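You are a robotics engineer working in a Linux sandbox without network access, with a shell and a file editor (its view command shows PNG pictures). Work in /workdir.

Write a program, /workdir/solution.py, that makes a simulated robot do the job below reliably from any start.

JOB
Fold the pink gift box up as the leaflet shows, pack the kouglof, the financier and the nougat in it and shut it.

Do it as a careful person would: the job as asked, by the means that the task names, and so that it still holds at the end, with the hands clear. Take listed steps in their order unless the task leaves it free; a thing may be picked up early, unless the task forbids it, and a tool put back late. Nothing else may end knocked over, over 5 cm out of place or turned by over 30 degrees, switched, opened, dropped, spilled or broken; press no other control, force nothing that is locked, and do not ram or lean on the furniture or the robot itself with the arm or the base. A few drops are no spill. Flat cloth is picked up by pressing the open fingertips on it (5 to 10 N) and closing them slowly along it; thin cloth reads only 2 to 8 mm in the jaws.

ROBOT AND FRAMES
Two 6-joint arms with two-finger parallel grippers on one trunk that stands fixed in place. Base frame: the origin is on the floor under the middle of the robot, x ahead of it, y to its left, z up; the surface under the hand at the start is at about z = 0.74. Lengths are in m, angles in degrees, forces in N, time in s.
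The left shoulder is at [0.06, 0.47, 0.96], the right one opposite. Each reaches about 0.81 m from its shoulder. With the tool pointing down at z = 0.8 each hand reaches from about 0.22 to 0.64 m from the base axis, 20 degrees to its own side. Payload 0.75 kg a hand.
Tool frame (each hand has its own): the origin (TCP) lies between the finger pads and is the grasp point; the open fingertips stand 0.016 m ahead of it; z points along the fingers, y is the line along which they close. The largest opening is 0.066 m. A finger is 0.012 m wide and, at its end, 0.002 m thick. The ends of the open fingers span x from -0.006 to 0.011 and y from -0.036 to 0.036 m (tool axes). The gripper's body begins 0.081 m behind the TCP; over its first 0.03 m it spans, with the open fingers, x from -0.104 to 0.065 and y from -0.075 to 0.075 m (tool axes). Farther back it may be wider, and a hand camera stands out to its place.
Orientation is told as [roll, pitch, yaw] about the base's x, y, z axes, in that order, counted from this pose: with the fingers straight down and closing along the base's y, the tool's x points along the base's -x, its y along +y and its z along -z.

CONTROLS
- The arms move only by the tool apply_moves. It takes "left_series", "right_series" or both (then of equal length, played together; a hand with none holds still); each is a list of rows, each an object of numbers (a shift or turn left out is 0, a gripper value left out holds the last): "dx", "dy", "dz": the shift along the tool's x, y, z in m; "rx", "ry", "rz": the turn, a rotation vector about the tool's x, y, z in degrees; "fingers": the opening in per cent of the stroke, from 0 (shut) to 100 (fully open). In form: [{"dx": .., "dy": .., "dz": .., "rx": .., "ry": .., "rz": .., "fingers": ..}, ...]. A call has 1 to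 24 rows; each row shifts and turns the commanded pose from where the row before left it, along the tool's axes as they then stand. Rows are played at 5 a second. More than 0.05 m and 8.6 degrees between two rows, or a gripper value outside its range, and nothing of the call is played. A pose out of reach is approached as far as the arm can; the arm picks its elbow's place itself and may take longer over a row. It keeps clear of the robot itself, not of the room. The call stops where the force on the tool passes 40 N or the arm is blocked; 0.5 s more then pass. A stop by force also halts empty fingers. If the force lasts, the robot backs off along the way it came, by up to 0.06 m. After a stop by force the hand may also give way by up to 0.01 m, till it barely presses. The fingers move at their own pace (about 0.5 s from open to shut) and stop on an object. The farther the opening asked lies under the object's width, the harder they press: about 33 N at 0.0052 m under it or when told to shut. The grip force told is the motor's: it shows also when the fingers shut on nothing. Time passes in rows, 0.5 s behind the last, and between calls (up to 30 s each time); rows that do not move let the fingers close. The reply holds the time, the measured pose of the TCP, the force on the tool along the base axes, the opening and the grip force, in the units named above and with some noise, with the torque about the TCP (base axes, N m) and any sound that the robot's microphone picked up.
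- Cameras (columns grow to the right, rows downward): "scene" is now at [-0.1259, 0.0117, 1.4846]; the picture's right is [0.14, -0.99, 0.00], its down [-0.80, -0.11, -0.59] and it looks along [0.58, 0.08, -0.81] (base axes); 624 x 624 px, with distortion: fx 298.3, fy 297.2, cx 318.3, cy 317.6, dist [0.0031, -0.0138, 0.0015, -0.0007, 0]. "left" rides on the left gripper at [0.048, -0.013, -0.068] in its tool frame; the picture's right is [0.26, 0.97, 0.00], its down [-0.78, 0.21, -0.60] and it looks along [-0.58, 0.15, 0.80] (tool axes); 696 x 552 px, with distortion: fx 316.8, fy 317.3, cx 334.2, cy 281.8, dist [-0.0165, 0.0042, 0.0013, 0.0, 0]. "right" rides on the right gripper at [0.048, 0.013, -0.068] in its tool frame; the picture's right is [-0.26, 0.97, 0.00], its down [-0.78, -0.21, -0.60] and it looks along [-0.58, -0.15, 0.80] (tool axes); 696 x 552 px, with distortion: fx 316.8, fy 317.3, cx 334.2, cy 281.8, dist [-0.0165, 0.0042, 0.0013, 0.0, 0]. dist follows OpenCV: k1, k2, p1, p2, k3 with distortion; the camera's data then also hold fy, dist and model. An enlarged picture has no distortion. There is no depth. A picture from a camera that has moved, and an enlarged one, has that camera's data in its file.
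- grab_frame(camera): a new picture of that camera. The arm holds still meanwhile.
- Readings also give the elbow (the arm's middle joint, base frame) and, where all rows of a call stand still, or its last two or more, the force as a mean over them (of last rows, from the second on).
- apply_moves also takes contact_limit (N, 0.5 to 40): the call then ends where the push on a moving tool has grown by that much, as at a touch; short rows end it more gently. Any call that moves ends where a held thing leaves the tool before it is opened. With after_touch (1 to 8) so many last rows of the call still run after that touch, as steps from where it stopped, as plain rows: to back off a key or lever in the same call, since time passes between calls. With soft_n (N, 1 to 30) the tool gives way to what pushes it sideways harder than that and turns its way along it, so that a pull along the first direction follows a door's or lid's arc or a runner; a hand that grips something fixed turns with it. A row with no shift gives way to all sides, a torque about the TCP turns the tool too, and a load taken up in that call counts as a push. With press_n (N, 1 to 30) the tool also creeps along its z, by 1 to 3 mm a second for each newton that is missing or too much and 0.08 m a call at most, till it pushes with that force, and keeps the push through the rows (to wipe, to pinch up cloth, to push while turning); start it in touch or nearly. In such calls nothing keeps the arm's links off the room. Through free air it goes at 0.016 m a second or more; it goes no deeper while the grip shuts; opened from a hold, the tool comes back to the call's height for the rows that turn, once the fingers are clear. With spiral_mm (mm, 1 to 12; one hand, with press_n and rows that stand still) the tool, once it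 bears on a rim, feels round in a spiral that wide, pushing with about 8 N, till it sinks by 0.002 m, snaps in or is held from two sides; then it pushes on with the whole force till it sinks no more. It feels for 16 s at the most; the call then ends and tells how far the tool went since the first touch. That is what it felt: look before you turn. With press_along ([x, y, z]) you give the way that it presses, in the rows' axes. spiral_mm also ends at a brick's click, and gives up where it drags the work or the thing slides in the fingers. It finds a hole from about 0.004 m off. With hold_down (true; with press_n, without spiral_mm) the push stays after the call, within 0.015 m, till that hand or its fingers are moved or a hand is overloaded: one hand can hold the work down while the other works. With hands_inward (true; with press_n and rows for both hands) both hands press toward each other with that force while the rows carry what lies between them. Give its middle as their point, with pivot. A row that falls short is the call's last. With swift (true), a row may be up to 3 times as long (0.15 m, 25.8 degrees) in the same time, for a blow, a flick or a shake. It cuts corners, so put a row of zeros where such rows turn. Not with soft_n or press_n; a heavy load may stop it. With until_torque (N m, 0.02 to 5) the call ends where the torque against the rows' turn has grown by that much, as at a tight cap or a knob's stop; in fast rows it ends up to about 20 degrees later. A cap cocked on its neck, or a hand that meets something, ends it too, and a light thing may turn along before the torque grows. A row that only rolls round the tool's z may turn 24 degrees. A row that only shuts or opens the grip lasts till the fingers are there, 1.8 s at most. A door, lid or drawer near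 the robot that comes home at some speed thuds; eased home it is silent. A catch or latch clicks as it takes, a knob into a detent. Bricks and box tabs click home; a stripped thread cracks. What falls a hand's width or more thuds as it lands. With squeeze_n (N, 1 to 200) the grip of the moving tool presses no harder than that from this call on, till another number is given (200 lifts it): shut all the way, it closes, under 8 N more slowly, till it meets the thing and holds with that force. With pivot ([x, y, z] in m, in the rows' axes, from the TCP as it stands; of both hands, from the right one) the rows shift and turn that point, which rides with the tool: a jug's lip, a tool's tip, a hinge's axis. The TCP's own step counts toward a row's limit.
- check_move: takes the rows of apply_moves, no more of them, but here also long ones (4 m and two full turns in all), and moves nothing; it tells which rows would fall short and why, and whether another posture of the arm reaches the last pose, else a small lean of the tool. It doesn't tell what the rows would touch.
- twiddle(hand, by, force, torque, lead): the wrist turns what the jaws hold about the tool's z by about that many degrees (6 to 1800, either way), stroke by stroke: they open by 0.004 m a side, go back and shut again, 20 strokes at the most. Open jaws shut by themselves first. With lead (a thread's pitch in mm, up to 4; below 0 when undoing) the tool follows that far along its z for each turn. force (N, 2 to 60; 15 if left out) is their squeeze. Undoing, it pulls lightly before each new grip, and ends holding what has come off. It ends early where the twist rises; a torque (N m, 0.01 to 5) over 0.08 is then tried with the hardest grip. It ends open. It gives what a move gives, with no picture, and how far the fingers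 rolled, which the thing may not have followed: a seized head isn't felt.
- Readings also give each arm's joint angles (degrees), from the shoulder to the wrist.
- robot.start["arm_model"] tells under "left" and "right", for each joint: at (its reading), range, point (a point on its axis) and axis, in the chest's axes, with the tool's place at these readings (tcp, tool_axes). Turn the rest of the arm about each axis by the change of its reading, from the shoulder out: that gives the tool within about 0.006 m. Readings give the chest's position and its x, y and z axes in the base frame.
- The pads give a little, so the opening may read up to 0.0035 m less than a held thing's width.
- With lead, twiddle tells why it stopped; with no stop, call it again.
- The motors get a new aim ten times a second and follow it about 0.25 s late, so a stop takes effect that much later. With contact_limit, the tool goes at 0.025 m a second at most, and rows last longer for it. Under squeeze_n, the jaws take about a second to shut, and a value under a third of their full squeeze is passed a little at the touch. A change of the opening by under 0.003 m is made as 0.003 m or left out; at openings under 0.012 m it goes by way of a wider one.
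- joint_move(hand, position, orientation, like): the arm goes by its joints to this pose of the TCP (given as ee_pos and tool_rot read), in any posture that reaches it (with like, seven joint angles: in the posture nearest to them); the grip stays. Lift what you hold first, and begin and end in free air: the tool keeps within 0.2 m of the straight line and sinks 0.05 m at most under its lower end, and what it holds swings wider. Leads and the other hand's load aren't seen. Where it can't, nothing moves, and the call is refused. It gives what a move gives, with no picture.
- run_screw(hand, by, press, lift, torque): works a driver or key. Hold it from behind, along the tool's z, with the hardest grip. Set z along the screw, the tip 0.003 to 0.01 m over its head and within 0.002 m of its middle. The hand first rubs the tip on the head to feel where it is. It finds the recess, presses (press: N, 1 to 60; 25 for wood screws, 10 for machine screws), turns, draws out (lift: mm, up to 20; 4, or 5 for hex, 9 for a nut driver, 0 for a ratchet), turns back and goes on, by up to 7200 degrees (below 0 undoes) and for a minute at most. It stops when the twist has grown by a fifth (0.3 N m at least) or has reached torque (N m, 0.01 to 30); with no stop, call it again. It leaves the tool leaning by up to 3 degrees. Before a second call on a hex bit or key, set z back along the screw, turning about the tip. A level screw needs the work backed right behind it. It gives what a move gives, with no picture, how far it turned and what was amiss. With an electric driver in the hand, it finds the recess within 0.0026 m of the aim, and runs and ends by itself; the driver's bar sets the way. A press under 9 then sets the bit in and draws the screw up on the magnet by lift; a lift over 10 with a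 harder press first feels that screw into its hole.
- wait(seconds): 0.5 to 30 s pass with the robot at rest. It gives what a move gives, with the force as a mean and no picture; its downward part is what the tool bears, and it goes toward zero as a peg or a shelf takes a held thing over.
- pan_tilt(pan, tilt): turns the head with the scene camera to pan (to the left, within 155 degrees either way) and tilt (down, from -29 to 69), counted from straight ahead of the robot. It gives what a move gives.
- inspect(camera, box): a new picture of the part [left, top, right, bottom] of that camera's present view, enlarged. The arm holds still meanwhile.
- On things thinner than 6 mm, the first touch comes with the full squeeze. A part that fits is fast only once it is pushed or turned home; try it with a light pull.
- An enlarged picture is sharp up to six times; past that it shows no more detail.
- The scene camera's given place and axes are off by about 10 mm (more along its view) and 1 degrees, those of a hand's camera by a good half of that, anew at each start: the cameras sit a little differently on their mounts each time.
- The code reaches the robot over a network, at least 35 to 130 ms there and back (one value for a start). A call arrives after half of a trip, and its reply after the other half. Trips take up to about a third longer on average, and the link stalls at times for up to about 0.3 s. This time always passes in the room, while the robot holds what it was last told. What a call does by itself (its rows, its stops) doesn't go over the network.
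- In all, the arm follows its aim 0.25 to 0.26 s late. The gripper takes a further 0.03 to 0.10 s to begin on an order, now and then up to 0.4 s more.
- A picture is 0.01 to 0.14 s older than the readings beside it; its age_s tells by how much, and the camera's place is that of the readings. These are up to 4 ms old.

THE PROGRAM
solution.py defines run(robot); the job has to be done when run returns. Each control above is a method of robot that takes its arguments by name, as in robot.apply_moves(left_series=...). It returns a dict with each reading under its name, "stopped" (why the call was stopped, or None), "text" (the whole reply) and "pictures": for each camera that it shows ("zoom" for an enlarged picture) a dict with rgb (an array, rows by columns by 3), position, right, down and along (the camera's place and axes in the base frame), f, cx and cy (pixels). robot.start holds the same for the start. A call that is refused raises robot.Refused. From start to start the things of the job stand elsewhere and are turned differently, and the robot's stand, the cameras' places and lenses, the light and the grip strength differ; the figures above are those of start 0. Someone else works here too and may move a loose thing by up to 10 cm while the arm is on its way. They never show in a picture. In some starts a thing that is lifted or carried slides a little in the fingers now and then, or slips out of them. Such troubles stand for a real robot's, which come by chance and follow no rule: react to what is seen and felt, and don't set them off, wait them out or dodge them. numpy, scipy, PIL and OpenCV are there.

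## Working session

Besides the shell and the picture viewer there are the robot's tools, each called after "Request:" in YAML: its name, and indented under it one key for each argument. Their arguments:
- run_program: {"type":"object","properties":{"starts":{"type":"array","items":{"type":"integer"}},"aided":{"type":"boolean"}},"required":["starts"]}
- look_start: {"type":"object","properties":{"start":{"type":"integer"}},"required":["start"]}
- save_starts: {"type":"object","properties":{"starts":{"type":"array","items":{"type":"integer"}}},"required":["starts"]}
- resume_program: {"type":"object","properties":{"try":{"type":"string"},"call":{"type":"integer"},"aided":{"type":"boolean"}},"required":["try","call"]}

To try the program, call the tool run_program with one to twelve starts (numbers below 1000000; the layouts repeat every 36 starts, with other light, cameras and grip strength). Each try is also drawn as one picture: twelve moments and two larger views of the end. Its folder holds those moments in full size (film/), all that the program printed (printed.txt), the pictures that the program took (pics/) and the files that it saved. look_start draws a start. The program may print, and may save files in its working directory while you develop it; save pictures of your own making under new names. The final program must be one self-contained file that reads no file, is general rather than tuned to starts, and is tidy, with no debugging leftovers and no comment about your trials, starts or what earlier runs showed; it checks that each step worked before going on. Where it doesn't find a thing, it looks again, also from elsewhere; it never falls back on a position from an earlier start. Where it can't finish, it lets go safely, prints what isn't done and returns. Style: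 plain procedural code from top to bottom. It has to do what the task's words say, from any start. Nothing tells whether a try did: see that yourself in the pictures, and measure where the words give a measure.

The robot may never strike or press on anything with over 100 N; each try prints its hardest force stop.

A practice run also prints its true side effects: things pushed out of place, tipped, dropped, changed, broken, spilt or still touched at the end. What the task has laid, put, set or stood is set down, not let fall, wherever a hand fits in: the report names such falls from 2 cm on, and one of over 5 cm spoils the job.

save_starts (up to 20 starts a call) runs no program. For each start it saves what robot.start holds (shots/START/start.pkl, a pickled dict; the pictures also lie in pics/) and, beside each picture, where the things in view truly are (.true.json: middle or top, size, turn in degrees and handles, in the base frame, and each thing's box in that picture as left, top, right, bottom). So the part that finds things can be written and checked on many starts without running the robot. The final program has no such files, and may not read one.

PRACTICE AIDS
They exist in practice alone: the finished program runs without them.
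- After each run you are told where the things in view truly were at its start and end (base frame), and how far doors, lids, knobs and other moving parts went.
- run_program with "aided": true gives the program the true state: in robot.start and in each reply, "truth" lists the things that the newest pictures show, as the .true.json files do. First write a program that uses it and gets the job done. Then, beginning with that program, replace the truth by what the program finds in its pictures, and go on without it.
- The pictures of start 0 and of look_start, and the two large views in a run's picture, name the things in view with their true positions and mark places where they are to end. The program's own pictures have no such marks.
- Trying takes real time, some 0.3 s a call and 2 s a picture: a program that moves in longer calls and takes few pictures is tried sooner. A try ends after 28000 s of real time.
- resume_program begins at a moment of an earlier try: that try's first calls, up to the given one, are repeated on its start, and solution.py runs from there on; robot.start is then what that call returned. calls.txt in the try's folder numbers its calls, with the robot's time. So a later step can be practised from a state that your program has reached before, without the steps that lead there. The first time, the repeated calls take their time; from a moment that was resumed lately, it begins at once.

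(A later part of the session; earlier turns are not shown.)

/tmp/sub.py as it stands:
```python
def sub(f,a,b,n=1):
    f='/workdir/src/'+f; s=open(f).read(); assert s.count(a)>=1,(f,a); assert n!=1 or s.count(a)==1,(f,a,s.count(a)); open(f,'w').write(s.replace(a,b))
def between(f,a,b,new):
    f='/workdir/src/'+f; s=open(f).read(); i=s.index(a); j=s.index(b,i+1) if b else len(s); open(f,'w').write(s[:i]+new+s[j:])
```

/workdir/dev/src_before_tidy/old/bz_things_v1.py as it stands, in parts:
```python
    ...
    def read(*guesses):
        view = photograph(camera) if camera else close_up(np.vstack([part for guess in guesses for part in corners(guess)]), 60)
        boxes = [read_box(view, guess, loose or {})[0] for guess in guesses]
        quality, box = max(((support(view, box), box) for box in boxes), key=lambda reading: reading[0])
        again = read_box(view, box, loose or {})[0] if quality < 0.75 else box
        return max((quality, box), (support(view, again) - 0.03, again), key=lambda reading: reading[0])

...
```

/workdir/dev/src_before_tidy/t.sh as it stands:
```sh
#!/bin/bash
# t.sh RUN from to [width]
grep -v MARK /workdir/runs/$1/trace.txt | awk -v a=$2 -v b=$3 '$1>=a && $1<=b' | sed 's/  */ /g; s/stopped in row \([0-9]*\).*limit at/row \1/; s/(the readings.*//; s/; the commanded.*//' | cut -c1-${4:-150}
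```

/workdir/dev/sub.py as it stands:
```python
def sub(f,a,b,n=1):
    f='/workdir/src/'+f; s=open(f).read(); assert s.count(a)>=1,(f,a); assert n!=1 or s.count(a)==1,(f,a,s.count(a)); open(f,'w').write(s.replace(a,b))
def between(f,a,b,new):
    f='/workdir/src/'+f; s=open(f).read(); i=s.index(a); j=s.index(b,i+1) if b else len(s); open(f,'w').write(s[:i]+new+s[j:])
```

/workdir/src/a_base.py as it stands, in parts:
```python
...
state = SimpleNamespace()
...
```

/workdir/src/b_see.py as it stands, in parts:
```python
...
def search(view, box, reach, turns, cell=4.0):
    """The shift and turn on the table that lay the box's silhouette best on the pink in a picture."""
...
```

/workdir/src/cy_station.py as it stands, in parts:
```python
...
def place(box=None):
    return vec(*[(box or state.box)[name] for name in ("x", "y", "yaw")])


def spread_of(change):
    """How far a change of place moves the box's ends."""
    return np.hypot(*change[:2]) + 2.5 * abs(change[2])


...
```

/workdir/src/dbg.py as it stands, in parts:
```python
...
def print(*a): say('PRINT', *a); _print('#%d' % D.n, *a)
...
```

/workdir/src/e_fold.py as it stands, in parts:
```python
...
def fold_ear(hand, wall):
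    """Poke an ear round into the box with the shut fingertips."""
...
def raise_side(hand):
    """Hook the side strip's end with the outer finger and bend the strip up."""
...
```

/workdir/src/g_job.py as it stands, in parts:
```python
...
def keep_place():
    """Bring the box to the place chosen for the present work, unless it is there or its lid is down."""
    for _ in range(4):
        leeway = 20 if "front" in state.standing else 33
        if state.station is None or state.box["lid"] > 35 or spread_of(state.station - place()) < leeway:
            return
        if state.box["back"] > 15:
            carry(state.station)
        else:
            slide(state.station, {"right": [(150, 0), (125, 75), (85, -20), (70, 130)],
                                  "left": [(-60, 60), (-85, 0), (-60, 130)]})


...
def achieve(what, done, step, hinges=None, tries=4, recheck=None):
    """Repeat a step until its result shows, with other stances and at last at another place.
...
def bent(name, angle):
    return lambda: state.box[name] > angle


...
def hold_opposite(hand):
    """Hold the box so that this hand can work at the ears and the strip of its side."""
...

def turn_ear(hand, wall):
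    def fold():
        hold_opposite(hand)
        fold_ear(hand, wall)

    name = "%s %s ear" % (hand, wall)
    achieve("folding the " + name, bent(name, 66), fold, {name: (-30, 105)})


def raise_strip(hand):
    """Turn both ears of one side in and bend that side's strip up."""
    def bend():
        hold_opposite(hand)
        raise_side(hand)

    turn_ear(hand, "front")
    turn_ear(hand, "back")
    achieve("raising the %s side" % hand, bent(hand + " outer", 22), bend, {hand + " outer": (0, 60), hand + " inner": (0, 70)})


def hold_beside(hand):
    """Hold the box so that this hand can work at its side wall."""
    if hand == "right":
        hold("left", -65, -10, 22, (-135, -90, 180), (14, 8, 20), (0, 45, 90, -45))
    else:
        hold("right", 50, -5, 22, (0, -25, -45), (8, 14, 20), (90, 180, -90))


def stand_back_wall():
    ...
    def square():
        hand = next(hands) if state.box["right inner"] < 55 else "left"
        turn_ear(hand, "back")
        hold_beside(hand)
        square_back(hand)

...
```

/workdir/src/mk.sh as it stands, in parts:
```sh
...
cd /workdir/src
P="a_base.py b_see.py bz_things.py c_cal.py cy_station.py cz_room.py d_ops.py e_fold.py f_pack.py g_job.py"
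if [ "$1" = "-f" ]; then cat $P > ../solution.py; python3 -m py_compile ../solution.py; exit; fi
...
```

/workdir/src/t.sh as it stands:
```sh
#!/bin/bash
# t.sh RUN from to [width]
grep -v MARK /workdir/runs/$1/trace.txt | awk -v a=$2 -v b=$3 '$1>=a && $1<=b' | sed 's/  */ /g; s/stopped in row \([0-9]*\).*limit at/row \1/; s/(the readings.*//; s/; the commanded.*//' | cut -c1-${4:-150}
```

Request:
resume_program:
  try: "115_start24"
  call: 943
  aided: true

```text
start 24: the program ran to its end; ended at 1764 s after 36 calls; force stops 1, the hardest at 50 N; side effects: none; picture: runs/125_start24/film.png
truly, at the start (base frame, m): pink gift box middle [0.268, 0.226, 0.741], turned -104.0 degrees; kouglof middle [0.431, -0.071, 0.755], turned 126.0 degrees; pink gift box inside top [0.272, 0.225, 0.743], turned -104.0 degrees; financier middle [0.366, -0.118, 0.753], turned 126.0 degrees; nougat middle [0.301, -0.164, 0.754], turned 126.0 degrees; pink gift box back wall middle [0.346, 0.206, 0.741], turned to -0.0 degrees (shut 90.0, open 0.0); gold cake dish middle [0.366, -0.118, 0.744], turned 126.0 degrees; pink gift box lid middle [0.423, 0.186, 0.741], turned to -0.0 degrees (shut 90.0, open 0.0); pink gift box left back ear middle [0.376, 0.329, 0.741], turned to 0.0 degrees (shut 90.0, open 0.0); pink gift box right inner wall middle [0.218, 0.031, 0.741], turned to 0.0 degrees (shut 90.0, open 0.0); pink gift box left lid wing middle [0.452, 0.3, 0.741], turned to 0.0 degrees (shut 90.0, open 0.0); pink gift box left outer wall middle [0.302, 0.359, 0.741], turned to -0.0 degrees (shut 90.0, open 0.0); pink gift box right wall top middle [0.226, 0.061, 0.741], turned to -0.0 degrees (shut 90.0, open 0.0); pink gift box right back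 ear middle [0.313, 0.083, 0.741], turned to 0.0 degrees (shut 90.0, open 0.0); pink gift box front wall middle [0.19, 0.246, 0.741], turned to 0.0 degrees (shut 90.0, open 0.0); pink gift box left wall top middle [0.31, 0.39, 0.741], turned to -0.0 degrees (shut 90.0, open 0.0)
truly, at the end (base frame, m): pink gift box middle [0.319, 0.078, 0.741], turned -86.0 degrees; kouglof middle [0.328, 0.083, 0.754], turned 42.0 degrees; pink gift box inside top [0.323, 0.078, 0.743], turned -86.0 degrees; financier middle [0.321, 0.136, 0.752], turned -166.0 degrees; nougat middle [0.34, 0.026, 0.753], turned -88.0 degrees; twine spool middle [0.315, -0.34, 0.757], turned 180.0 degrees; pink gift box left lid wing middle [0.335, 0.174, 0.846], turned to 96.8 degrees (shut 90.0, open 0.0); twine spool middle [0.435, -0.34, 0.757], turned 180.0 degrees; pink gift box left wall top middle [0.311, 0.182, 0.8], turned to 88.7 degrees (shut 90.0, open 0.0); slate platter middle [0.385, 0.62, 0.743], turned -90.0 degrees; pink gift box left outer wall middle [0.311, 0.186, 0.771], turned to 89.5 degrees (shut 90.0, open 0.0); pink gift box left front ear middle [0.283, 0.18, 0.769], turned to 89.4 degrees (shut 90.0, open 0.0); pink gift box left inner wall middle [0.311, 0.179, 0.771], turned to 90.5 degrees (shut 90.0, open 0.0); pink gift box tuck flap middle [0.331, 0.078, 0.9], turned to 78.2 degrees (shut 90.0, open 0.0); pink gift box lid middle [0.363, 0.081, 0.849], turned to 7.9 degrees (shut 90.0, open 0.0); gold cake dish middle [0.366, -0.118, 0.744], turned 126.0 degrees
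truly, parts that move: pink gift box back wall turns from 90 (shut) to 0 (open) degrees: -0 at the start, -0 to 91.3 on the way, 90.2 at the end; pink gift box lid turns from 90 (shut) to 0 (open) degrees: -0 at the start, -27.3 to 33.2 on the way, 7.9 at the end; pink gift box left back ear turns from 90 (shut) to 0 (open) degrees: 0 at the start, 0 to 89.5 on the way, 89.4 at the end; pink gift box right inner wall turns from 90 (shut) to 0 (open) degrees: 0 at the start, 0 to 84.6 on the way, 84.6 at the end; pink gift box left lid wing turns from 90 (shut) to 0 (open) degrees: 0 at the start, 0 to 97.2 on the way, 96.8 at the end; pink gift box left outer wall turns from 90 (shut) to 0 (open) degrees: -0 at the start, -0 to 89.5 on the way, 89.5 at the end; pink gift box right wall top turns from 90 (shut) to 0 (open) degrees: -0 at the start, -0 to 95 on the way, 94.7 at the end; pink gift box right back ear turns from 90 (shut) to 0 (open) degrees: 0 at the start, 0 to 89.5 on the way, 89.4 at the end
    look (291 104 -90) front 90 back 90 lid 7 flap 76 lfe 89 lbe 90 lw 97 lo 90 lt 89 li 90 rfe 90 rbe 90 rw 95 ro 90 rt 87 ri 92 | q 0.94 
    res 9 77 [288. 104. -89.] (291 104 -90)  
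carry [335. 110. -85.]
    look (291 104 -90)  | q 0.92 
    plan l (40,15,0,0) | box -15
    plan l travel | box -14
    STOP stopped in row 2 (left hand): the force on the tool passed its limit at 50 N (the readings are from after the stop); the commanded pose is now the measured one
#975 NOT DONE stage 16 a move was stopped: stopped in row 2 (left hand): the force on the tool passed its limit at 50 N (the readings are from after the stop); the commanded pose is now the measured one
```

```bash
cd /workdir/src; ./t.sh 115_start27 520 700 170
```

```text
 523 peak (330 102 -100) back 89 lbe 130 l[-80 25 23 e 1 -0 2 F 0 0 -2 g0] r[34 3 2 e 4 3 0 F 2 -0 26 g0]
 526 look (330 102 -100) lbe 77 | q 0.96 
 526 raise_side left
 535 peak (330 103 -100) lfe 75 lo 6 l[-85 -8 90 e 5 -1 2 F -1 -1 1 g46] r[32 -0 2 e 4 3 0 F 1 1 26 g0]
 538 look (330 103 -100) li 47 | q 0.97 
 546 look (329 101 -100) | q 0.97 
 547 plan r (-45,8,180) | q6 5
 556 pressed r[32 0 2 e 2 0 -0 F -6 2 24 g0]
 557 raise_side left
 566 peak (329 100 -100) l[-84 -8 89 e 6 -1 1 F -0 -1 2 g44] r[31 0 2 e 2 0 -0 F -4 1 24 g0]
 569 look (329 100 -100) | q 0.97 
 577 look (328 98 -100) | q 0.97 
 577 carry [330. 150. -97.]
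 578 look (328 98 -100) | q 0.97 
 585 grip l[-40 -53 32 e -0 -1 0 F -0 -0 0 g2]
 591 plan r (-45,20,180) | q6 0
 600 pressed r[33 -0 3 e 3 -0 -0 F -3 1 25 g0]
 601 raise_side left
 612 peak (325 145 -97) l[-84 -8 91 e 6 -1 3 F -0 -2 -1 g46] r[32 -0 3 e 3 -0 -0 F -3 2 24 g0]
 615 look (325 145 -97) | q 0.97 
 623 look (324 143 -97) | q 0.97 
 624 plan r (-45,20,180) | q6 0
 637 pressed r[32 -1 3 e 2 -1 2 F 3 -1 22 g0]
 638 raise_side left
 648 peak (324 143 -97) l[-84 -7 91 e 6 -0 2 F -1 -1 1 g44] r[31 -1 3 e 2 -1 2 F 1 -2 24 g0]
 651 look (324 143 -97) li 49 | q 0.97 
 659 look (324 140 -97) | q 0.97 
 659 PRINT The folding is taken up anew: raising the left side did not work.
 659 withdraw
 660 == 2 raise_back()
 660 == 3 raise_front()
 660 == 4 work_at((365, 140, -93))
 660 == 5 raise_strip("right")
 660 == 6 work_at((330, 110, -81))
 660 == 7 lock_side("right")
 660 == 8 work_at((330, 110, -97))
 660 == 9 raise_strip("left")
 660 carry [330. 110. -97.]
 661 look (324 140 -97) | q 0.97 
 666 grip l[-42 -54 29 e -2 -2 -3 F -1 -0 6 g2]
 682 pressed r[32 -0 2 e 2 0 1 F -1 0 25 g0]
 683 raise_side left
 694 peak (321 104 -97) l[-85 -8 89 e 5 -1 1 F -1 -1 1 g44] r[31 0 2 e 2 0 1 F -2 0 25 g0]
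 697 look (321 104 -97) | q 0.96 
```

```bash
cd /workdir/src; ./t.sh 115_start27 470 526 170; cat > /tmp/st.py <<'EOF'
import pickle,glob,re,sys
for d in sorted(glob.glob('/workdir/runs/10[0-5]_*')+glob.glob('/workdir/runs/111_*')+glob.glob('/workdir/runs/115_*')):
    try: L=open(d+'/trace.txt').read().split('\n')
    except: continue
    cur={}; out=[]; pend=None
    for l in L:
        body=l.split('|')[0]
        if ' look ' in l or ' peak ' in l:
            for k,v in re.findall(r'\b(lfe|lbe|rfe|rbe|lo|ro|li|ri|back|front) (-?\d+)',body): cur[k]=int(v)
            if pend and ' look ' in l: s=pend[0]; out.append('%s f%s b%s W%s/%s ->o%s i%s'%(*pend,cur.get(s+'o',0),cur.get(s+'i',0))); pend=None
        m=re.search(r'raise_side (\w)',l)
        if m: s=m.group(1); pend=(s,cur.get(s+'fe'),cur.get(s+'be'),cur.get('front'),cur.get('back'))
    print(d[-12:],' | '.join(out[:4]))
EOF
python3 /tmp/st.py
```

```text
 473 look (315 104 -83) rbe 89 rt 87 ri 92 | q 0.96 
 473 == 8 work_at((330, 110, -97))
 473 == 9 raise_strip("left")
 473 carry [330. 110. -97.]
 480 look (314 106 -83) | q 0.95 
 487 grip l[-39 -51 33 e 1 1 1 F -0 -0 -1 g2]
 503 pressed r[32 0 2 e 2 0 0 F -1 -0 25 g0]
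 504 fold_ear left front
 513 peak (325 105 -97) lfe 152 l[-80 -28 21 e 2 -4 1 F 0 3 -3 g0] r[32 0 2 e 2 0 0 F -1 -0 26 g0]
 516 look (325 105 -97) lfe 90 | q 0.95 
 516 fold_ear left back
 523 peak (330 102 -100) back 89 lbe 130 l[-80 25 23 e 1 -0 2 F 0 0 -2 g0] r[34 3 2 e 4 3 0 F 2 -0 26 g0]
 526 look (330 102 -100) lbe 77 | q 0.96 
 526 raise_side left
/101_start17 
/102_start17 
/103_start17 
/104_start17 
/105_start17 r f87 b88 W76/73 ->o38 i40 | l f88 b88 W88/87 ->o34 i45
/105_start36 r f90 b0 W75/12 ->o38 i33
/105_start43 r f84 b84 W83/78 ->o38 i40 | l f87 b86 W89/88 ->o50 i20
/105_start46 r f93 b83 W77/77 ->o50 i22 | l f91 b88 W90/88 ->o71 i44
/105_start49 r f93 b85 W82/74 ->o37 i40 | l f85 b150 W90/88 ->o64 i45
/105_start51 r f93 b82 W77/74 ->o38 i40 | l f89 b85 W87/88 ->o65 i47
/105_start52 r f91 b84 W78/77 ->o40 i33 | l f87 b89 W90/88 ->o69 i46
/105_start54 r f92 b86 W77/78 ->o49 i22 | l f86 b82 W87/89 ->o70 i46
/105_start55 r f84 b84 W80/80 ->o35 i38 | l f92 b88 W89/86 ->o35 i47
/111_start36 r f90 b82 W81/78 ->o37 i38 | l f93 b89 W89/88 ->o0 i20 | l f93 b89 W89/88 ->o66 i47
/111_start37 r f76 b85 W81/79 ->o35 i41 | l f86 b87 W89/89 ->o68 i46
/111_start38 r f88 b84 W78/75 ->o36 i42 | l f87 b87 W88/88 ->o70 i43
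/111_start39 r f91 b84 W80/78 ->o36 i39 | l f90 b89 W88/88 ->o0 i20 | l f90 b89 W88/88 ->o67 i46
/111_start40 r f88 b88 W79/76 ->o33 i42 | l f88 b89 W90/88 ->o63 i46
/111_start41 r f88 b87 W78/80 ->o40 i38 | l f94 b89 W89/89 ->o68 i45
/111_start42 r f88 b87 W78/75 ->o37 i42 | l f87 b148 W88/86 ->o66 i45
/111_start44 r f90 b87 W77/78 ->o38 i40 | l f86 b154 W89/88 ->o71 i43
/111_start45 r f92 b87 W77/78 ->o49 i22 | l f87 b152 W89/88 ->o68 i46
/111_start53 r f89 b86 W77/75 ->o35 i41 | l f91 b85 W89/88 ->o64 i46
/115_start20 r f84 b86 W81/78 ->o49 i22 | l f88 b87 W89/88 ->o72 i44
/115_start22 r f90 b83 W78/77 ->o41 i32 | l f90 b86 W90/88 ->o70 i44
/115_start24 r f92 b84 W76/78 ->o39 i35 | l f90 b82 W88/89 ->o68 i45
/115_start27 r f73 b82 W79/82 ->o36 i41 | l f90 b77 W89/89 ->o6 i47 | l f75 b77 W89/89 ->o6 i47 | l f75 b77 W89/89 ->o6 i47
/115_start29 r f90 b84 W82/76 ->o38 i37 | l f90 b85 W88/87 ->o67 i46
```

```bash
cd /workdir/src; python3 - <<'EOF'
exec(open('/tmp/sub.py').read())
sub('g_job.py','''    """Bring the box to the place chosen for the present work, unless it is there or its lid is down."""
    for _ in range(4):
        leeway = 20 if "front" in state.standing else 33
        if state.station is None or state.box["lid"] > 35 or spread_of(state.station - place()) < leeway:
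''','''    """Bring the box to the place chosen for the present work, unless it is there or its lid overhangs the front wall."""
    for _ in range(4):
        leeway, covered = (20, state.box["lid"] + state.box["flap"] > 55) if "front" in state.standing else (33, False)
        if state.station is None or covered or spread_of(state.station - place()) < leeway:
''')
between('g_job.py','def turn_ear','def hold_beside','''def turn_ear(hand, wall):
    """Fold an ear in, and once more if it stays well short of square."""
    def fold():
        hold_opposite(hand)
        fold_ear(hand, wall)

    name = "%s %s ear" % (hand, wall)
    achieve("folding the " + name, bent(name, 66), fold, {name: (-30, 105)})
    with contextlib.suppress(Trouble):
        achieve("squaring the " + name, bent(name, 80), fold, {name: (-30, 105)}, 1)


def raise_strip(hand):
    """Turn both ears of one side in and bend that side's strip up."""
    def bend():
        # Where only the strip's end has risen, an ear stands on its root.
        for wall in ("front", "back") * (state.box[hand + " inner"] > 35):
            hold_opposite(hand)
            fold_ear(hand, wall)
        hold_opposite(hand)
        raise_side(hand)

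    turn_ear(hand, "front")
    turn_ear(hand, "back")
    achieve("raising the %s side" % hand, bent(hand + " outer", 22), bend, {hand + " outer": (0, 60), hand + " inner": (0, 70)})


''')
EOF
ls ../runs/114_start22/pics | wc -l; ls ../runs/114_start22/pics | head -5; grep -n "wait" ../runs/114_start22/calls.txt | tr '\n' ' ' | cut -c1-1500
```

```text
440
000_left.json
000_left.png
000_right.json
000_right.png
000_scene.json
117:117 177.8 s wait 126:126 191.3 s wait 138:138 217.5 s wait 167:167 276.7 s wait 202:202 334.3 s wait 211:211 346.8 s wait 229:229 373.0 s wait 238:238 385.4 s wait 256:256 412.2 s wait 264:264 423.8 s wait 294:294 479.7 s wait 332:332 550.4 s wait 344:344 581.7 s wait 354:354 609.1 s wait 397:397 684.8 s wait 429:429 746.9 s wait 463:463 802.3 s wait 494:494 864.7 s wait 534:534 947.0 s wait 565:565 1005.3 s wait 614:614 1106.9 s wait 643:643 1163.5 s wait 675:675 1225.9 s wait 716:716 1315.9 s wait 766:766 1398.8 s wait 800:800 1462.1 s wait 853:853 1565.1 s wait 886:886 1624.3 s wait 920:920 1686.3 s wait 963:963 1775.3 s wait 995:995 1833.2 s wait 1026:1026 1892.8 s wait 1079:1079 2003.7 s wait 1118:1118 2075.0 s wait 1156:1156 2144.7 s wait 1195:1195 2216.0 s wait 1224:1224 2274.2 s wait 1251:1251 2326.2 s wait 
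```

```bash
cd /workdir; ls; ls src; wc -l src/*.py; ls -d */ | head -30; ls tries 2>/dev/null | tail -30
```

```text
__pycache__
dev
pics
runs
shots
solution.py
src
start0
a_base.py
b_see.py
bz_things.py
c_cal.py
chk.py
cy_station.py
cz_room.py
d_ops.py
data.py
data2.py
dbg.py
dry.py
dry20.sh
e_fold.py
ex.sh
exn.py
f_pack.py
g_job.py
lay.py
mk.sh
mv.py
off.py
old
remark.py
sheet.py
smap.py
sum.py
t.sh
tr.sh
v1.py
vw.py
   328 src/a_base.py
   407 src/b_see.py
   137 src/bz_things.py
   117 src/c_cal.py
    36 src/chk.py
    80 src/cy_station.py
   118 src/cz_room.py
   190 src/d_ops.py
    16 src/data.py
    17 src/data2.py
   143 src/dbg.py
    61 src/dry.py
   380 src/e_fold.py
    12 src/exn.py
   251 src/f_pack.py
   323 src/g_job.py
    22 src/lay.py
    14 src/mv.py
     4 src/off.py
    16 src/remark.py
    10 src/sheet.py
    23 src/smap.py
    19 src/sum.py
    11 src/v1.py
    13 src/vw.py
  2748 total
__pycache__/
dev/
pics/
runs/
shots/
src/
start0/
```

```bash
cd /workdir/src; cat a_base.py d_ops.py
```

```text
"""Fold the pink gift box, pack the three cakes in it and shut it.

Lengths are in mm, angles in degrees, forces in N.  A pose is a pair: the point
midway between the fingertips, and the tool's axes as the columns of a matrix.
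The box frame has u to the right along the box, v toward the lid and z up.
"""
import contextlib
import itertools
import math
import re
from types import SimpleNamespace

import cv2
import numpy as np
from scipy.optimize import least_squares
from scipy.spatial import cKDTree
from scipy.spatial.transform import Rotation

X, Y, Z = np.eye(3)
HANDS = {"left": 1, "right": -1}
TABLE = 740.0
CARD = 3.0

state = SimpleNamespace()


class Trouble(Exception):
    """A step did not go as planned."""


class Refusal(Trouble):
    """The robot did not take a call."""


# ---------------------------------------------------------------- geometry

def vec(*values):
    return np.array(values, float)


def unit(v):
    return np.asarray(v, float) / np.linalg.norm(v)


def sin(angle):
    return math.sin(math.radians(angle))


def cos(angle):
    return math.cos(math.radians(angle))


def turn(axis, angle):
    """Rotation about a unit axis."""
    return cv2.Rodrigues(np.asarray(axis, float) * math.radians(angle))[0]


def rotation_vector(matrix):
    return Rotation.from_matrix(matrix).as_rotvec(degrees=True)


def tool_axes(shaft, closing):
    """Tool axes for a hand that stands along `shaft` from its tips and closes along `closing`."""
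    z = -unit(shaft)
    y = unit(closing - z * (closing @ z))
    return np.column_stack([np.cross(y, z), y, z])


def direction(azimuth, tilt):
    """Unit vector that leans by `tilt` from the vertical toward `azimuth`."""
    return vec(sin(tilt) * cos(azimuth), sin(tilt) * sin(azimuth), cos(tilt))


# ---------------------------------------------------------------- arm model

UPPER_ARM, ELBOW_SET, FOREARM = math.hypot(300, 60), math.degrees(math.atan2(60, 300)), 300.0
WRIST_TO_TIPS = vec(3.5, 0, 215.7)
TCP_TO_TIPS = vec(3.5, 0, 16)
FLANGE = np.array([[0, 0, 1.0], [0, 1, 0], [-1, 0, 0]])
TOOL_DOWN = np.diag([-1.0, 1, -1])
JOINT_LOW = vec(-170, -100, 8, -165, 4, -172)
JOINT_HIGH = vec(170, 68, 172, 165, 123, 172)
STIFFNESS = vec(1500, 5300, 3500, 1000, 1200, 500)  # N mm per degree
FRICTION = vec(0.25, 0.66, 0.43, 0.15, 0.15, 0.3)   # degrees by which a moving joint trails
DROOP = vec(0, 2.3, 1.7, 3.3, 3.2, 0) / 1000        # degrees by which a joint sinks per mm of lever to the hand
OPEN = 66.0


def shoulder(hand):
    return vec(60, 470 * HANDS[hand], 960)


def chain(hand, q):
    """Pose of the tool, and a point on and the direction of each joint's axis."""
    side, base = HANDS[hand], shoulder(hand)
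    waist = turn(Z, -side * q[0])
    elbow = base + waist @ turn(Y, q[1] + ELBOW_SET) @ Z * UPPER_ARM
    forearm = waist @ turn(Y, q[1] + q[2] - 90)
    wrist = elbow + forearm[:, 0] * FOREARM
    rolled = forearm @ turn(X, -side * q[3])
    bent = rolled @ turn(Y, q[4])
    axes = bent @ turn(X, -side * q[5]) @ FLANGE
    pivots = np.array([base, base, elbow, wrist, wrist, wrist])
    lines = np.array([-side * Z, waist[:, 1], waist[:, 1], -side * forearm[:, 0], rolled[:, 1], -side * bent[:, 0]])
    return (wrist + axes @ WRIST_TO_TIPS, axes), pivots, lines


def forward(hand, q):
    return chain(hand, q)[0]


def inverse(hand, pose):
    """Joint angles for a pose; NaN where the arm is too short."""
    side = HANDS[hand]
    wrist = pose[0] - pose[1] @ WRIST_TO_TIPS - shoulder(hand)
    cosine = (wrist @ wrist - UPPER_ARM ** 2 - FOREARM ** 2) / (2 * UPPER_ARM * FOREARM)
    if cosine > 1:
        return np.full(6, np.nan)
    azimuth, bend = math.degrees(math.atan2(wrist[1], wrist[0])), math.degrees(math.acos(cosine))
    lean = math.degrees(math.atan2(math.hypot(*wrist[:2]), wrist[2])
                        - math.atan2(FOREARM * sin(bend), UPPER_ARM + FOREARM * cosine))
    m = (turn(Z, azimuth) @ turn(Y, lean + bend - 90)).T @ pose[1] @ FLANGE.T
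    roll, pitch, spin = np.degrees([math.atan2(m[1, 0], -m[2, 0]), math.acos(np.clip(m[0, 0], -1, 1)),
                                    math.atan2(m[0, 1], m[0, 2])])
    return vec(-side * azimuth, lean - ELBOW_SET, bend + ELBOW_SET, -side * roll, pitch, -side * spin)


def deflection(hand, q, push):
    """By how much each joint's command has to lead for the hand to bear its own weight and to exert a force."""
    (point, axes), pivots, lines = chain(hand, q)
    return (DROOP * np.cross(lines, point - 140 * axes[:, 2] - pivots)[:, 2]
            + np.cross(lines, point - pivots) @ push / STIFFNESS)


def reachable(hand, pose, margin=0.0):
    q = inverse(hand, pose) - state.arms[hand].offset
    return bool(np.all((q > JOINT_LOW + margin) & (q < JOINT_HIGH - margin)))


# ---------------------------------------------------------------- motion

def call(name, **arguments):
    """Use one of the robot's controls, keep its readings, count the clicks and notice a cake that is lost."""
    try:
        reply = getattr(state.robot, name)(**arguments)
    except state.robot.Refused as refusal:
        raise Refusal("%s was refused: %s" % (name, refusal)) from refusal
    if "left_ee_pos" in reply:
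        state.reading = reply
    state.clicks += bool(re.search(r"heard:.*click", reply["text"]))
    if state.carrying and (gap("right") < state.carrying.width - 8 or "held thing left" in (reply.get("stopped") or "")):
        state.carrying = None
        resume_from_here("right")
        raise Trouble("the cake has slipped out of the fingers")
    return reply


def read_pose(hand):
    axes = Rotation.from_euler("xyz", state.reading[hand + "_tool_rot"], degrees=True).as_matrix() @ TOOL_DOWN
    return 1000 * np.array(state.reading[hand + "_ee_pos"]) + axes @ TCP_TO_TIPS, axes


def read_joints(hand):
    return inverse(hand, read_pose(hand))


def actual(hand):
    """Where the tool really is: the readings corrected by the calibration."""
    return forward(hand, read_joints(hand) + state.arms[hand].offset)


def force(hand):
    return np.array(state.reading[hand + "_ft_force"])


def gap(hand):
    return 1000 * state.reading[hand + "_finger_gap"]


def resume_from_here(hand):
    """Take the arm's present pose as its aim.

    offset: true minus read joint angles; sag: what the joints' model misses; way: each joint's last direction.
    """
    arm, read = state.arms[hand], read_joints(hand)
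    arm.push, arm.sag, arm.way = np.zeros(3), np.zeros(6), np.zeros(6)
    lead = deflection(hand, read, arm.push) * (hand not in state.holds)
    arm.command, arm.aim, arm.joints = forward(hand, read + lead), actual(hand), read + arm.offset + lead


def key(point, axes, opening=None, push=(0, 0, 0)):
    """A waypoint: a pose, the opening there, and the force that the tips are to exert there."""
    return SimpleNamespace(pose=(np.asarray(point, float), axes), opening=opening, push=np.asarray(push, float))


def between(a, b, share):
    twist = rotation_vector(a[1].T @ b[1])
    return a[0] + (b[0] - a[0]) * share, a[1] @ turn(twist, share)


def distance(a, b, step, angle):
    """The number of rows that it takes from pose a to pose b."""
    return max(np.linalg.norm(b[0] - a[0]) / step, np.linalg.norm(rotation_vector(a[1].T @ b[1])) / angle)


def interpolate(hand, keys, step, angle):
    arm = state.arms[hand]
    last, rows = key(*arm.aim, arm.opening, arm.push), []
    for k in keys:
        opening = last.opening if k.opening is None else k.opening
        count = max(1, math.ceil(max(distance(last.pose, k.pose, step, angle), abs(opening - last.opening) / 25,
                                     np.linalg.norm(k.push - last.push) / 5) - 1e-6))
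        for share in np.arange(1, count + 1) / count:
            rows.append(key(*between(last.pose, k.pose, share), last.opening + (opening - last.opening) * share,
                            last.push + (k.push - last.push) * share))
        last = rows[-1]
    return rows


def compensate(hand, row):
    """The pose to command so that the soft, sticky joints come to this row and exert its force."""
    arm = state.arms[hand]
    if not reachable(hand, row.pose):
        raise Trouble("the %s arm does not reach %s" % (hand, np.round(row.pose[0])))
    q = inverse(hand, row.pose)
    q = q + deflection(hand, q, row.push) - arm.sag
    arm.way = np.clip(arm.way + (q - arm.joints) / 0.06, -1, 1)
    arm.joints, arm.aim, arm.push, arm.opening = q, row.pose, row.push, row.opening
    return forward(hand, q - arm.offset + arm.way * FRICTION)


def series(hand, commands):
    arm, rows = state.arms[hand], []
    for (point, axes), opening in commands:
        start, frame = arm.command
        shift = frame.T @ (point - start - (axes - frame) @ TCP_TO_TIPS) / 1000
        values = [*shift, *rotation_vector(frame.T @ axes), np.clip(100 * opening / OPEN, 0, 100)]
        rows.append(dict(zip(("dx", "dy", "dz", "rx", "ry", "rz", "fingers"), map(float, values))))
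        arm.command = point, axes
    return rows


def in_short_steps(commands):
    """The commands, each a pose and an opening for each hand, with more between those that lie too far apart."""
    last, result = {hand: state.arms[hand].command for hand in commands[0]}, []
    for command in commands:
        parts = max(1, math.ceil(max(distance(last[hand], pose, 46, 8.2) for hand, (pose, _) in command.items())))
        result += [{hand: (between(last[hand], pose, part / parts), opening) for hand, (pose, opening) in command.items()}
                   for part in range(1, parts + 1)]
        last = {hand: pose for hand, (pose, _) in command.items()}
    return result


def anchor(hand):
    """Give the command anew as an absolute pose, since the robot changes it at a stop or near its own body."""
    arm = state.arms[hand]
    if distance(actual(hand), arm.aim, 9, 3) > 1:
        resume_from_here(hand)
    point, axes = arm.command
    with contextlib.suppress(Refusal):
        call("joint_move", hand=hand, position=((point - axes @ TCP_TO_TIPS) / 1000).tolist(),
             orientation=Rotation.from_matrix(axes @ TOOL_DOWN).as_euler("xyz", degrees=True).tolist(),
             like=state.reading[hand + "_joint angles"])


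def play(paths, **options):
    """Play rows, given for one hand or both, in calls of at most 24."""
    for hand, rows in paths.items():
        for row in rows:
            if not reachable(hand, row.pose):
                raise Trouble("the %s arm does not reach %s" % (hand, np.round(row.pose[0])))
    queue = [{hand: (compensate(hand, row), row.opening) for hand, rows in paths.items() for row in rows[i:i + 1] or rows[-1:]}
             for i in range(max(map(len, paths.values())))]
    while queue:
        queue, before = in_short_steps(queue), {hand: vars(arm).copy() for hand, arm in state.arms.items()}
        rows = {hand + "_series": series(hand, [command[hand] for command in queue[:24]]) for hand in queue[0]}
        stopped = call("apply_moves", **rows, **options)["stopped"]
        if not stopped:
            queue = queue[24:]
            continue
        for hand in HANDS:
            resume_from_here(hand)
        row = re.search(r"row (\d+).*held thing left", stopped)
        if not row:
            raise Trouble("a move was stopped: " + stopped)
        # Card that slides off a finger is no mishap: the other hand takes up its hold again, and the move goes on.
        for hand, arm in state.arms.items():
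            vars(arm).update(before[hand], command=arm.command)
        idle = {hand: (arm["command"], arm["opening"]) for hand, arm in before.items() if hand not in paths}
        waiting = {hand: (state.arms[hand].command, opening) for hand, (_, opening) in queue[int(row.group(1)) - 1].items()}
        queue = [{**idle, **command} for command in [waiting] * 3 + queue[int(row.group(1)) - 1:]]


def move(hand, *keys, step=30.0, angle=7.0, **options):
    """Go through waypoints on straight lines, by at most `step` and `angle` a row."""
    play({hand: interpolate(hand, keys, step, angle)}, **options)


def joint_rows(hand, first, last):
    """Rows that go from one waypoint to another by the joints, which is safe from the wrist's limits."""
    start, end = inverse(hand, first.pose), inverse(hand, last.pose)
    probes = [forward(hand, start + (end - start) * share) for share in np.linspace(0, 1, 9)]
    count = math.ceil(8 * max(distance(a, b, 36, 7.2) for a, b in zip(probes, probes[1:])) - 1e-3)
    opening = state.arms[hand].opening if last.opening is None else last.opening
    return [key(*forward(hand, start + (end - start) * i / count), opening) for i in range(1, count + 1)]


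def here(hand):
    arm = state.arms[hand]
    return key(*arm.aim, arm.opening)


def swing(hand, goal):
    if not reachable(hand, goal.pose):
        raise Trouble("the %s arm does not reach %s" % (hand, np.round(goal.pose[0])))
    return joint_rows(hand, here(hand), goal) or [goal]


def settle(hand, tolerance=1.8, bearing=np.zeros(3)):
    """Make up for what the joints' model misses here, except in the direction in which the tips bear on something."""
    arm = state.arms[hand]
    for _ in range(3):
        point, axes = actual(hand)
        point = point - bearing * ((point - arm.aim[0]) @ bearing)
        if np.linalg.norm(point - arm.aim[0]) < tolerance:
            return
        arm.sag = arm.sag + 0.7 * (inverse(hand, (point, axes)) - inverse(hand, arm.aim))
        play({hand: [key(*arm.aim, arm.opening, arm.push)] * 2})


# ---------------------------------------------------------------- touching the box

TIP_HALF_WIDTH = 6.25


def stance(azimuth, tilt, camera):
    """Tool axes in the box frame: the shaft leans by `tilt` toward `azimuth`, and the camera is toward the azimuth `camera`."""
    shaft = along(*direction(azimuth, tilt))
    return tool_axes(shaft, np.cross(-shaft, along(*direction(camera, 90))))


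def backed(goal, length=0, height=0):
    """The waypoint drawn back along the tool and lifted."""
    return key(goal.pose[0] - goal.pose[1][:, 2] * length + Z * height, goal.pose[1], goal.opening)


def arrive(hand, goal, length=0, height=90):
    """Go to a waypoint at the box; unless the box is held, see first that it is still in its place."""
    travel(hand, backed(goal, length, height))
    if not state.holds:
        before = place()
        look()
        if spread_of(place() - before) > 10:
            raise Trouble("the box has been moved")
    move(hand, goal, step=20)
    settle(hand)


def lean(hand, newtons):
    """Make the fingertips press down with this force; it is built up from below, since easing off misleads the reading."""
    arm, drop, push = state.arms[hand], 0, 0.6 * newtons
    for _ in range(8):
        move(hand, key(arm.aim[0] - Z * drop, arm.aim[1], None, -Z * push), step=4)
        missing = newtons - (force(hand)[2] - arm.idle)
        if missing < 0.1 * newtons:
            return
        more = np.clip(newtons - 2 - push, 0, 0.6 * missing)
        drop, push = 2.5 if missing > 0.85 * newtons else (0.6 * missing - more) / 4.5, push + more
    if missing > 0.5 * newtons:
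        raise Trouble("the %s hand finds no hold" % hand)


def insist(hand, limit=12):
    """Push harder until the hand, held back by the card, has come to its waypoint."""
    arm = state.arms[hand]
    (point, axes), push, extra = arm.aim, arm.push, 0
    for _ in range(3):
        short = (point - actual(hand)[0]) @ unit(push)
        if short < 1 or extra == limit:
            return
        extra = min(limit, extra + 1.2 * short)
        move(hand, key(point + extra * unit(push), axes, None, push), step=4)


def touching(point, axes):
    """The waypoint at which the shut fingertips just touch a point from above."""
    return key(point + Z * TIP_HALF_WIDTH * abs(axes[2, 0]), axes, 0)


def press(hand, touch, newtons):
    """Set the shut fingertips down and lean on them; the jaws must not slant by much over 40 degrees, or a tip digs in."""
    arrive(hand, backed(touch, 0, 8), 70, 10)
    state.arms[hand].idle = force(hand)[2]
    state.holds[hand] = None
    move(hand, touch, step=4)
    lean(hand, newtons)
    state.arms[hand].held_at = actual(hand)[0]


def clear_hands():
    """Let go of the box and take both hands aside."""
    for hand in list(state.holds):
        move(hand, backed(here(hand), 0, 14), step=7)
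        del state.holds[hand]
        move(hand, backed(here(hand), 65, 15))
    for hand in sorted(HANDS, key=lambda hand: -state.arms[hand].aim[0][2]):
        if distance(state.arms[hand].aim, park_key(hand).pose, 10, 10) > 1:
            travel(hand, park_key(hand))


def holding(hand, spot):
    """Whether a hand has been set on this spot of the box and still presses there."""
    arm = state.arms[hand]
    return (state.holds.get(hand) == spot and force(hand)[2] - arm.idle > 12
            and np.linalg.norm(actual(hand)[0] - arm.held_at) < 5)


def hold(hand, u, v, newtons, *stances, ignore=()):
    """Press the box on the table at a point of its floor, so that the other hand can work."""
    if holding(hand, (u, v)):
        return
    clear_hands()
    look()

    def plan(*how):
        touch = touching(at(u, v, CARD), stance(*how))
        return [key(*backed(touch, 0, 3).pose, 0, -Z * newtons), backed(touch, 70, 18)]

    press(hand, touching(at(u, v, CARD), stance(*easiest(hand, plan, *stances, ignore=ignore))), newtons)
    state.holds[hand] = u, v
    look()


def drag(way, spins):
    """Slide the box along a way under the fingertips that press on it, while each hand turns by its angle in `spins`."""
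    way = np.concatenate([np.linspace(a, b, 2 + int(spread_of(b - a) / 11))[1:] for a, b in zip(way, way[1:])])
    turned, paths = way[-1, 2] - state.box["yaw"], {}
    for hand in state.holds:
        arm = state.arms[hand]
        start = key((*actual(hand)[0][:2], arm.aim[0][2]), arm.aim[1], 0)
        track = carried(start, way, -arm.push[2], np.clip(spins[hand] * turned / (turned ** 2 + 1), 0, 1))
        paths[hand] = track + [track[-1], key(*track[-1].pose, 0, arm.push * Z)]
    play(paths)
    state.box.update(zip(("x", "y", "yaw"), way[-1]))
    look()


def slide(goal, grips):
    """Slide the flat blank toward a new place, as far as the arms turn and the fingertips keep their hold.

    `grips` gives, for each hand that is to press on it, the points (u, v) to choose from.
    """
    clear_hands()
    look()
    way, follow, spots = route(goal), {}, {}
    if abs(goal[2] - way[0, 2]) > 48:
        goal = way[abs(way[:, 2] - way[0, 2]) < 33][-1]
        way = route(goal)
    for hand, points in grips.items():
        def touch(point, azimuth, tilt, camera):
            return touching(at(*point, CARD), stance(azimuth if hand == "right" else 180 - azimuth, tilt, camera))

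        def plan(share, *how):
            return [backed(touch(*how), 70, 18)] + carried(backed(touch(*how), 0, 3), way[::3], 22, share)

        on_table = [point for point in points if at(*point, 0)[0] > state.front_edge] or points[-1:]
        stances = ((30, 40, 20), (-90, 90)) if hand == "right" else ((15, 25, 5), (-90, 90, 180, 225, 135))
        follow[hand], spots[hand], *how = easiest(hand, plan, (1, 0.3), on_table, (-20, 10, -45, 35), *stances, way=way[::3])
        press(hand, touch(spots[hand], *how), 16 if state.holds else 22)
    look()
    legs = np.array_split(way[1:], min(6, 1 + int(spread_of(goal - way[0]) / 55))) + [[goal]] * (len(grips) - 1)
    for before, leg in zip([way[:1]] + legs, legs):
        slip = max(np.hypot(*(actual(hand)[0] - at(*spot, 0))[:2]) for hand, spot in spots.items())
        if slip > 35 or spread_of(goal - place()) < 15:
            break
        drag(np.r_[[place()], leg], {hand: share * (leg[-1][2] - before[-1][2]) for hand, share in follow.items()})
    clear_hands()
    look()


def crease_frame(name, offset, camera, side=0, spin=0):
    """A function that gives waypoints in a plane across the crease between the floor and a wall.

    It takes a point (outward, up) from the crease, the elevation of the hand's shaft
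    over the outward direction, and which tip is there: -1 inner, 1 outer, 0 both.
    The shaft leans out of that plane by `side`, toward the side where the camera is.
    """
    panel = PANELS[name]
    outward, aside = along(*panel.outward), along(*direction(camera, 90))
    origin = at(*(panel.hinge[:2] + np.abs(panel.outward[1::-1]) * offset), CARD / 2)
    sign = np.sign(tool_axes(Z, outward)[:, 0] @ aside)

    def waypoint(place, elevation, opening, tip=0, push=(0, 0), width=None):
        shaft = outward * cos(elevation) + Z * sin(elevation)
        across = outward * sin(elevation) - Z * cos(elevation)
        point = (origin + outward * place[0] + Z * place[1] - across * tip * (width or opening) / 2
                 + shaft * TIP_HALF_WIDTH * abs(sin(side)))
        return key(point, tool_axes(shaft * cos(side) + aside * sin(side), sign * across) @ turn(Z, spin), opening,
                   outward * push[0] + Z * push[1])

    return waypoint


def polar(radius, angle):
    return radius * vec(cos(angle), sin(angle))


def steps(start, end, size):
    return np.linspace(start, end, math.ceil(abs(end - start) / size) + 1)[1:]


def chain_point(*links):
    """The end of a chain of panels, each given by its length and its angle to the one before."""
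    return sum(polar(length, angle) for (length, _), angle in zip(links, np.cumsum([a for _, a in links])))


def rest(seconds):
    call("wait", seconds=seconds)
```

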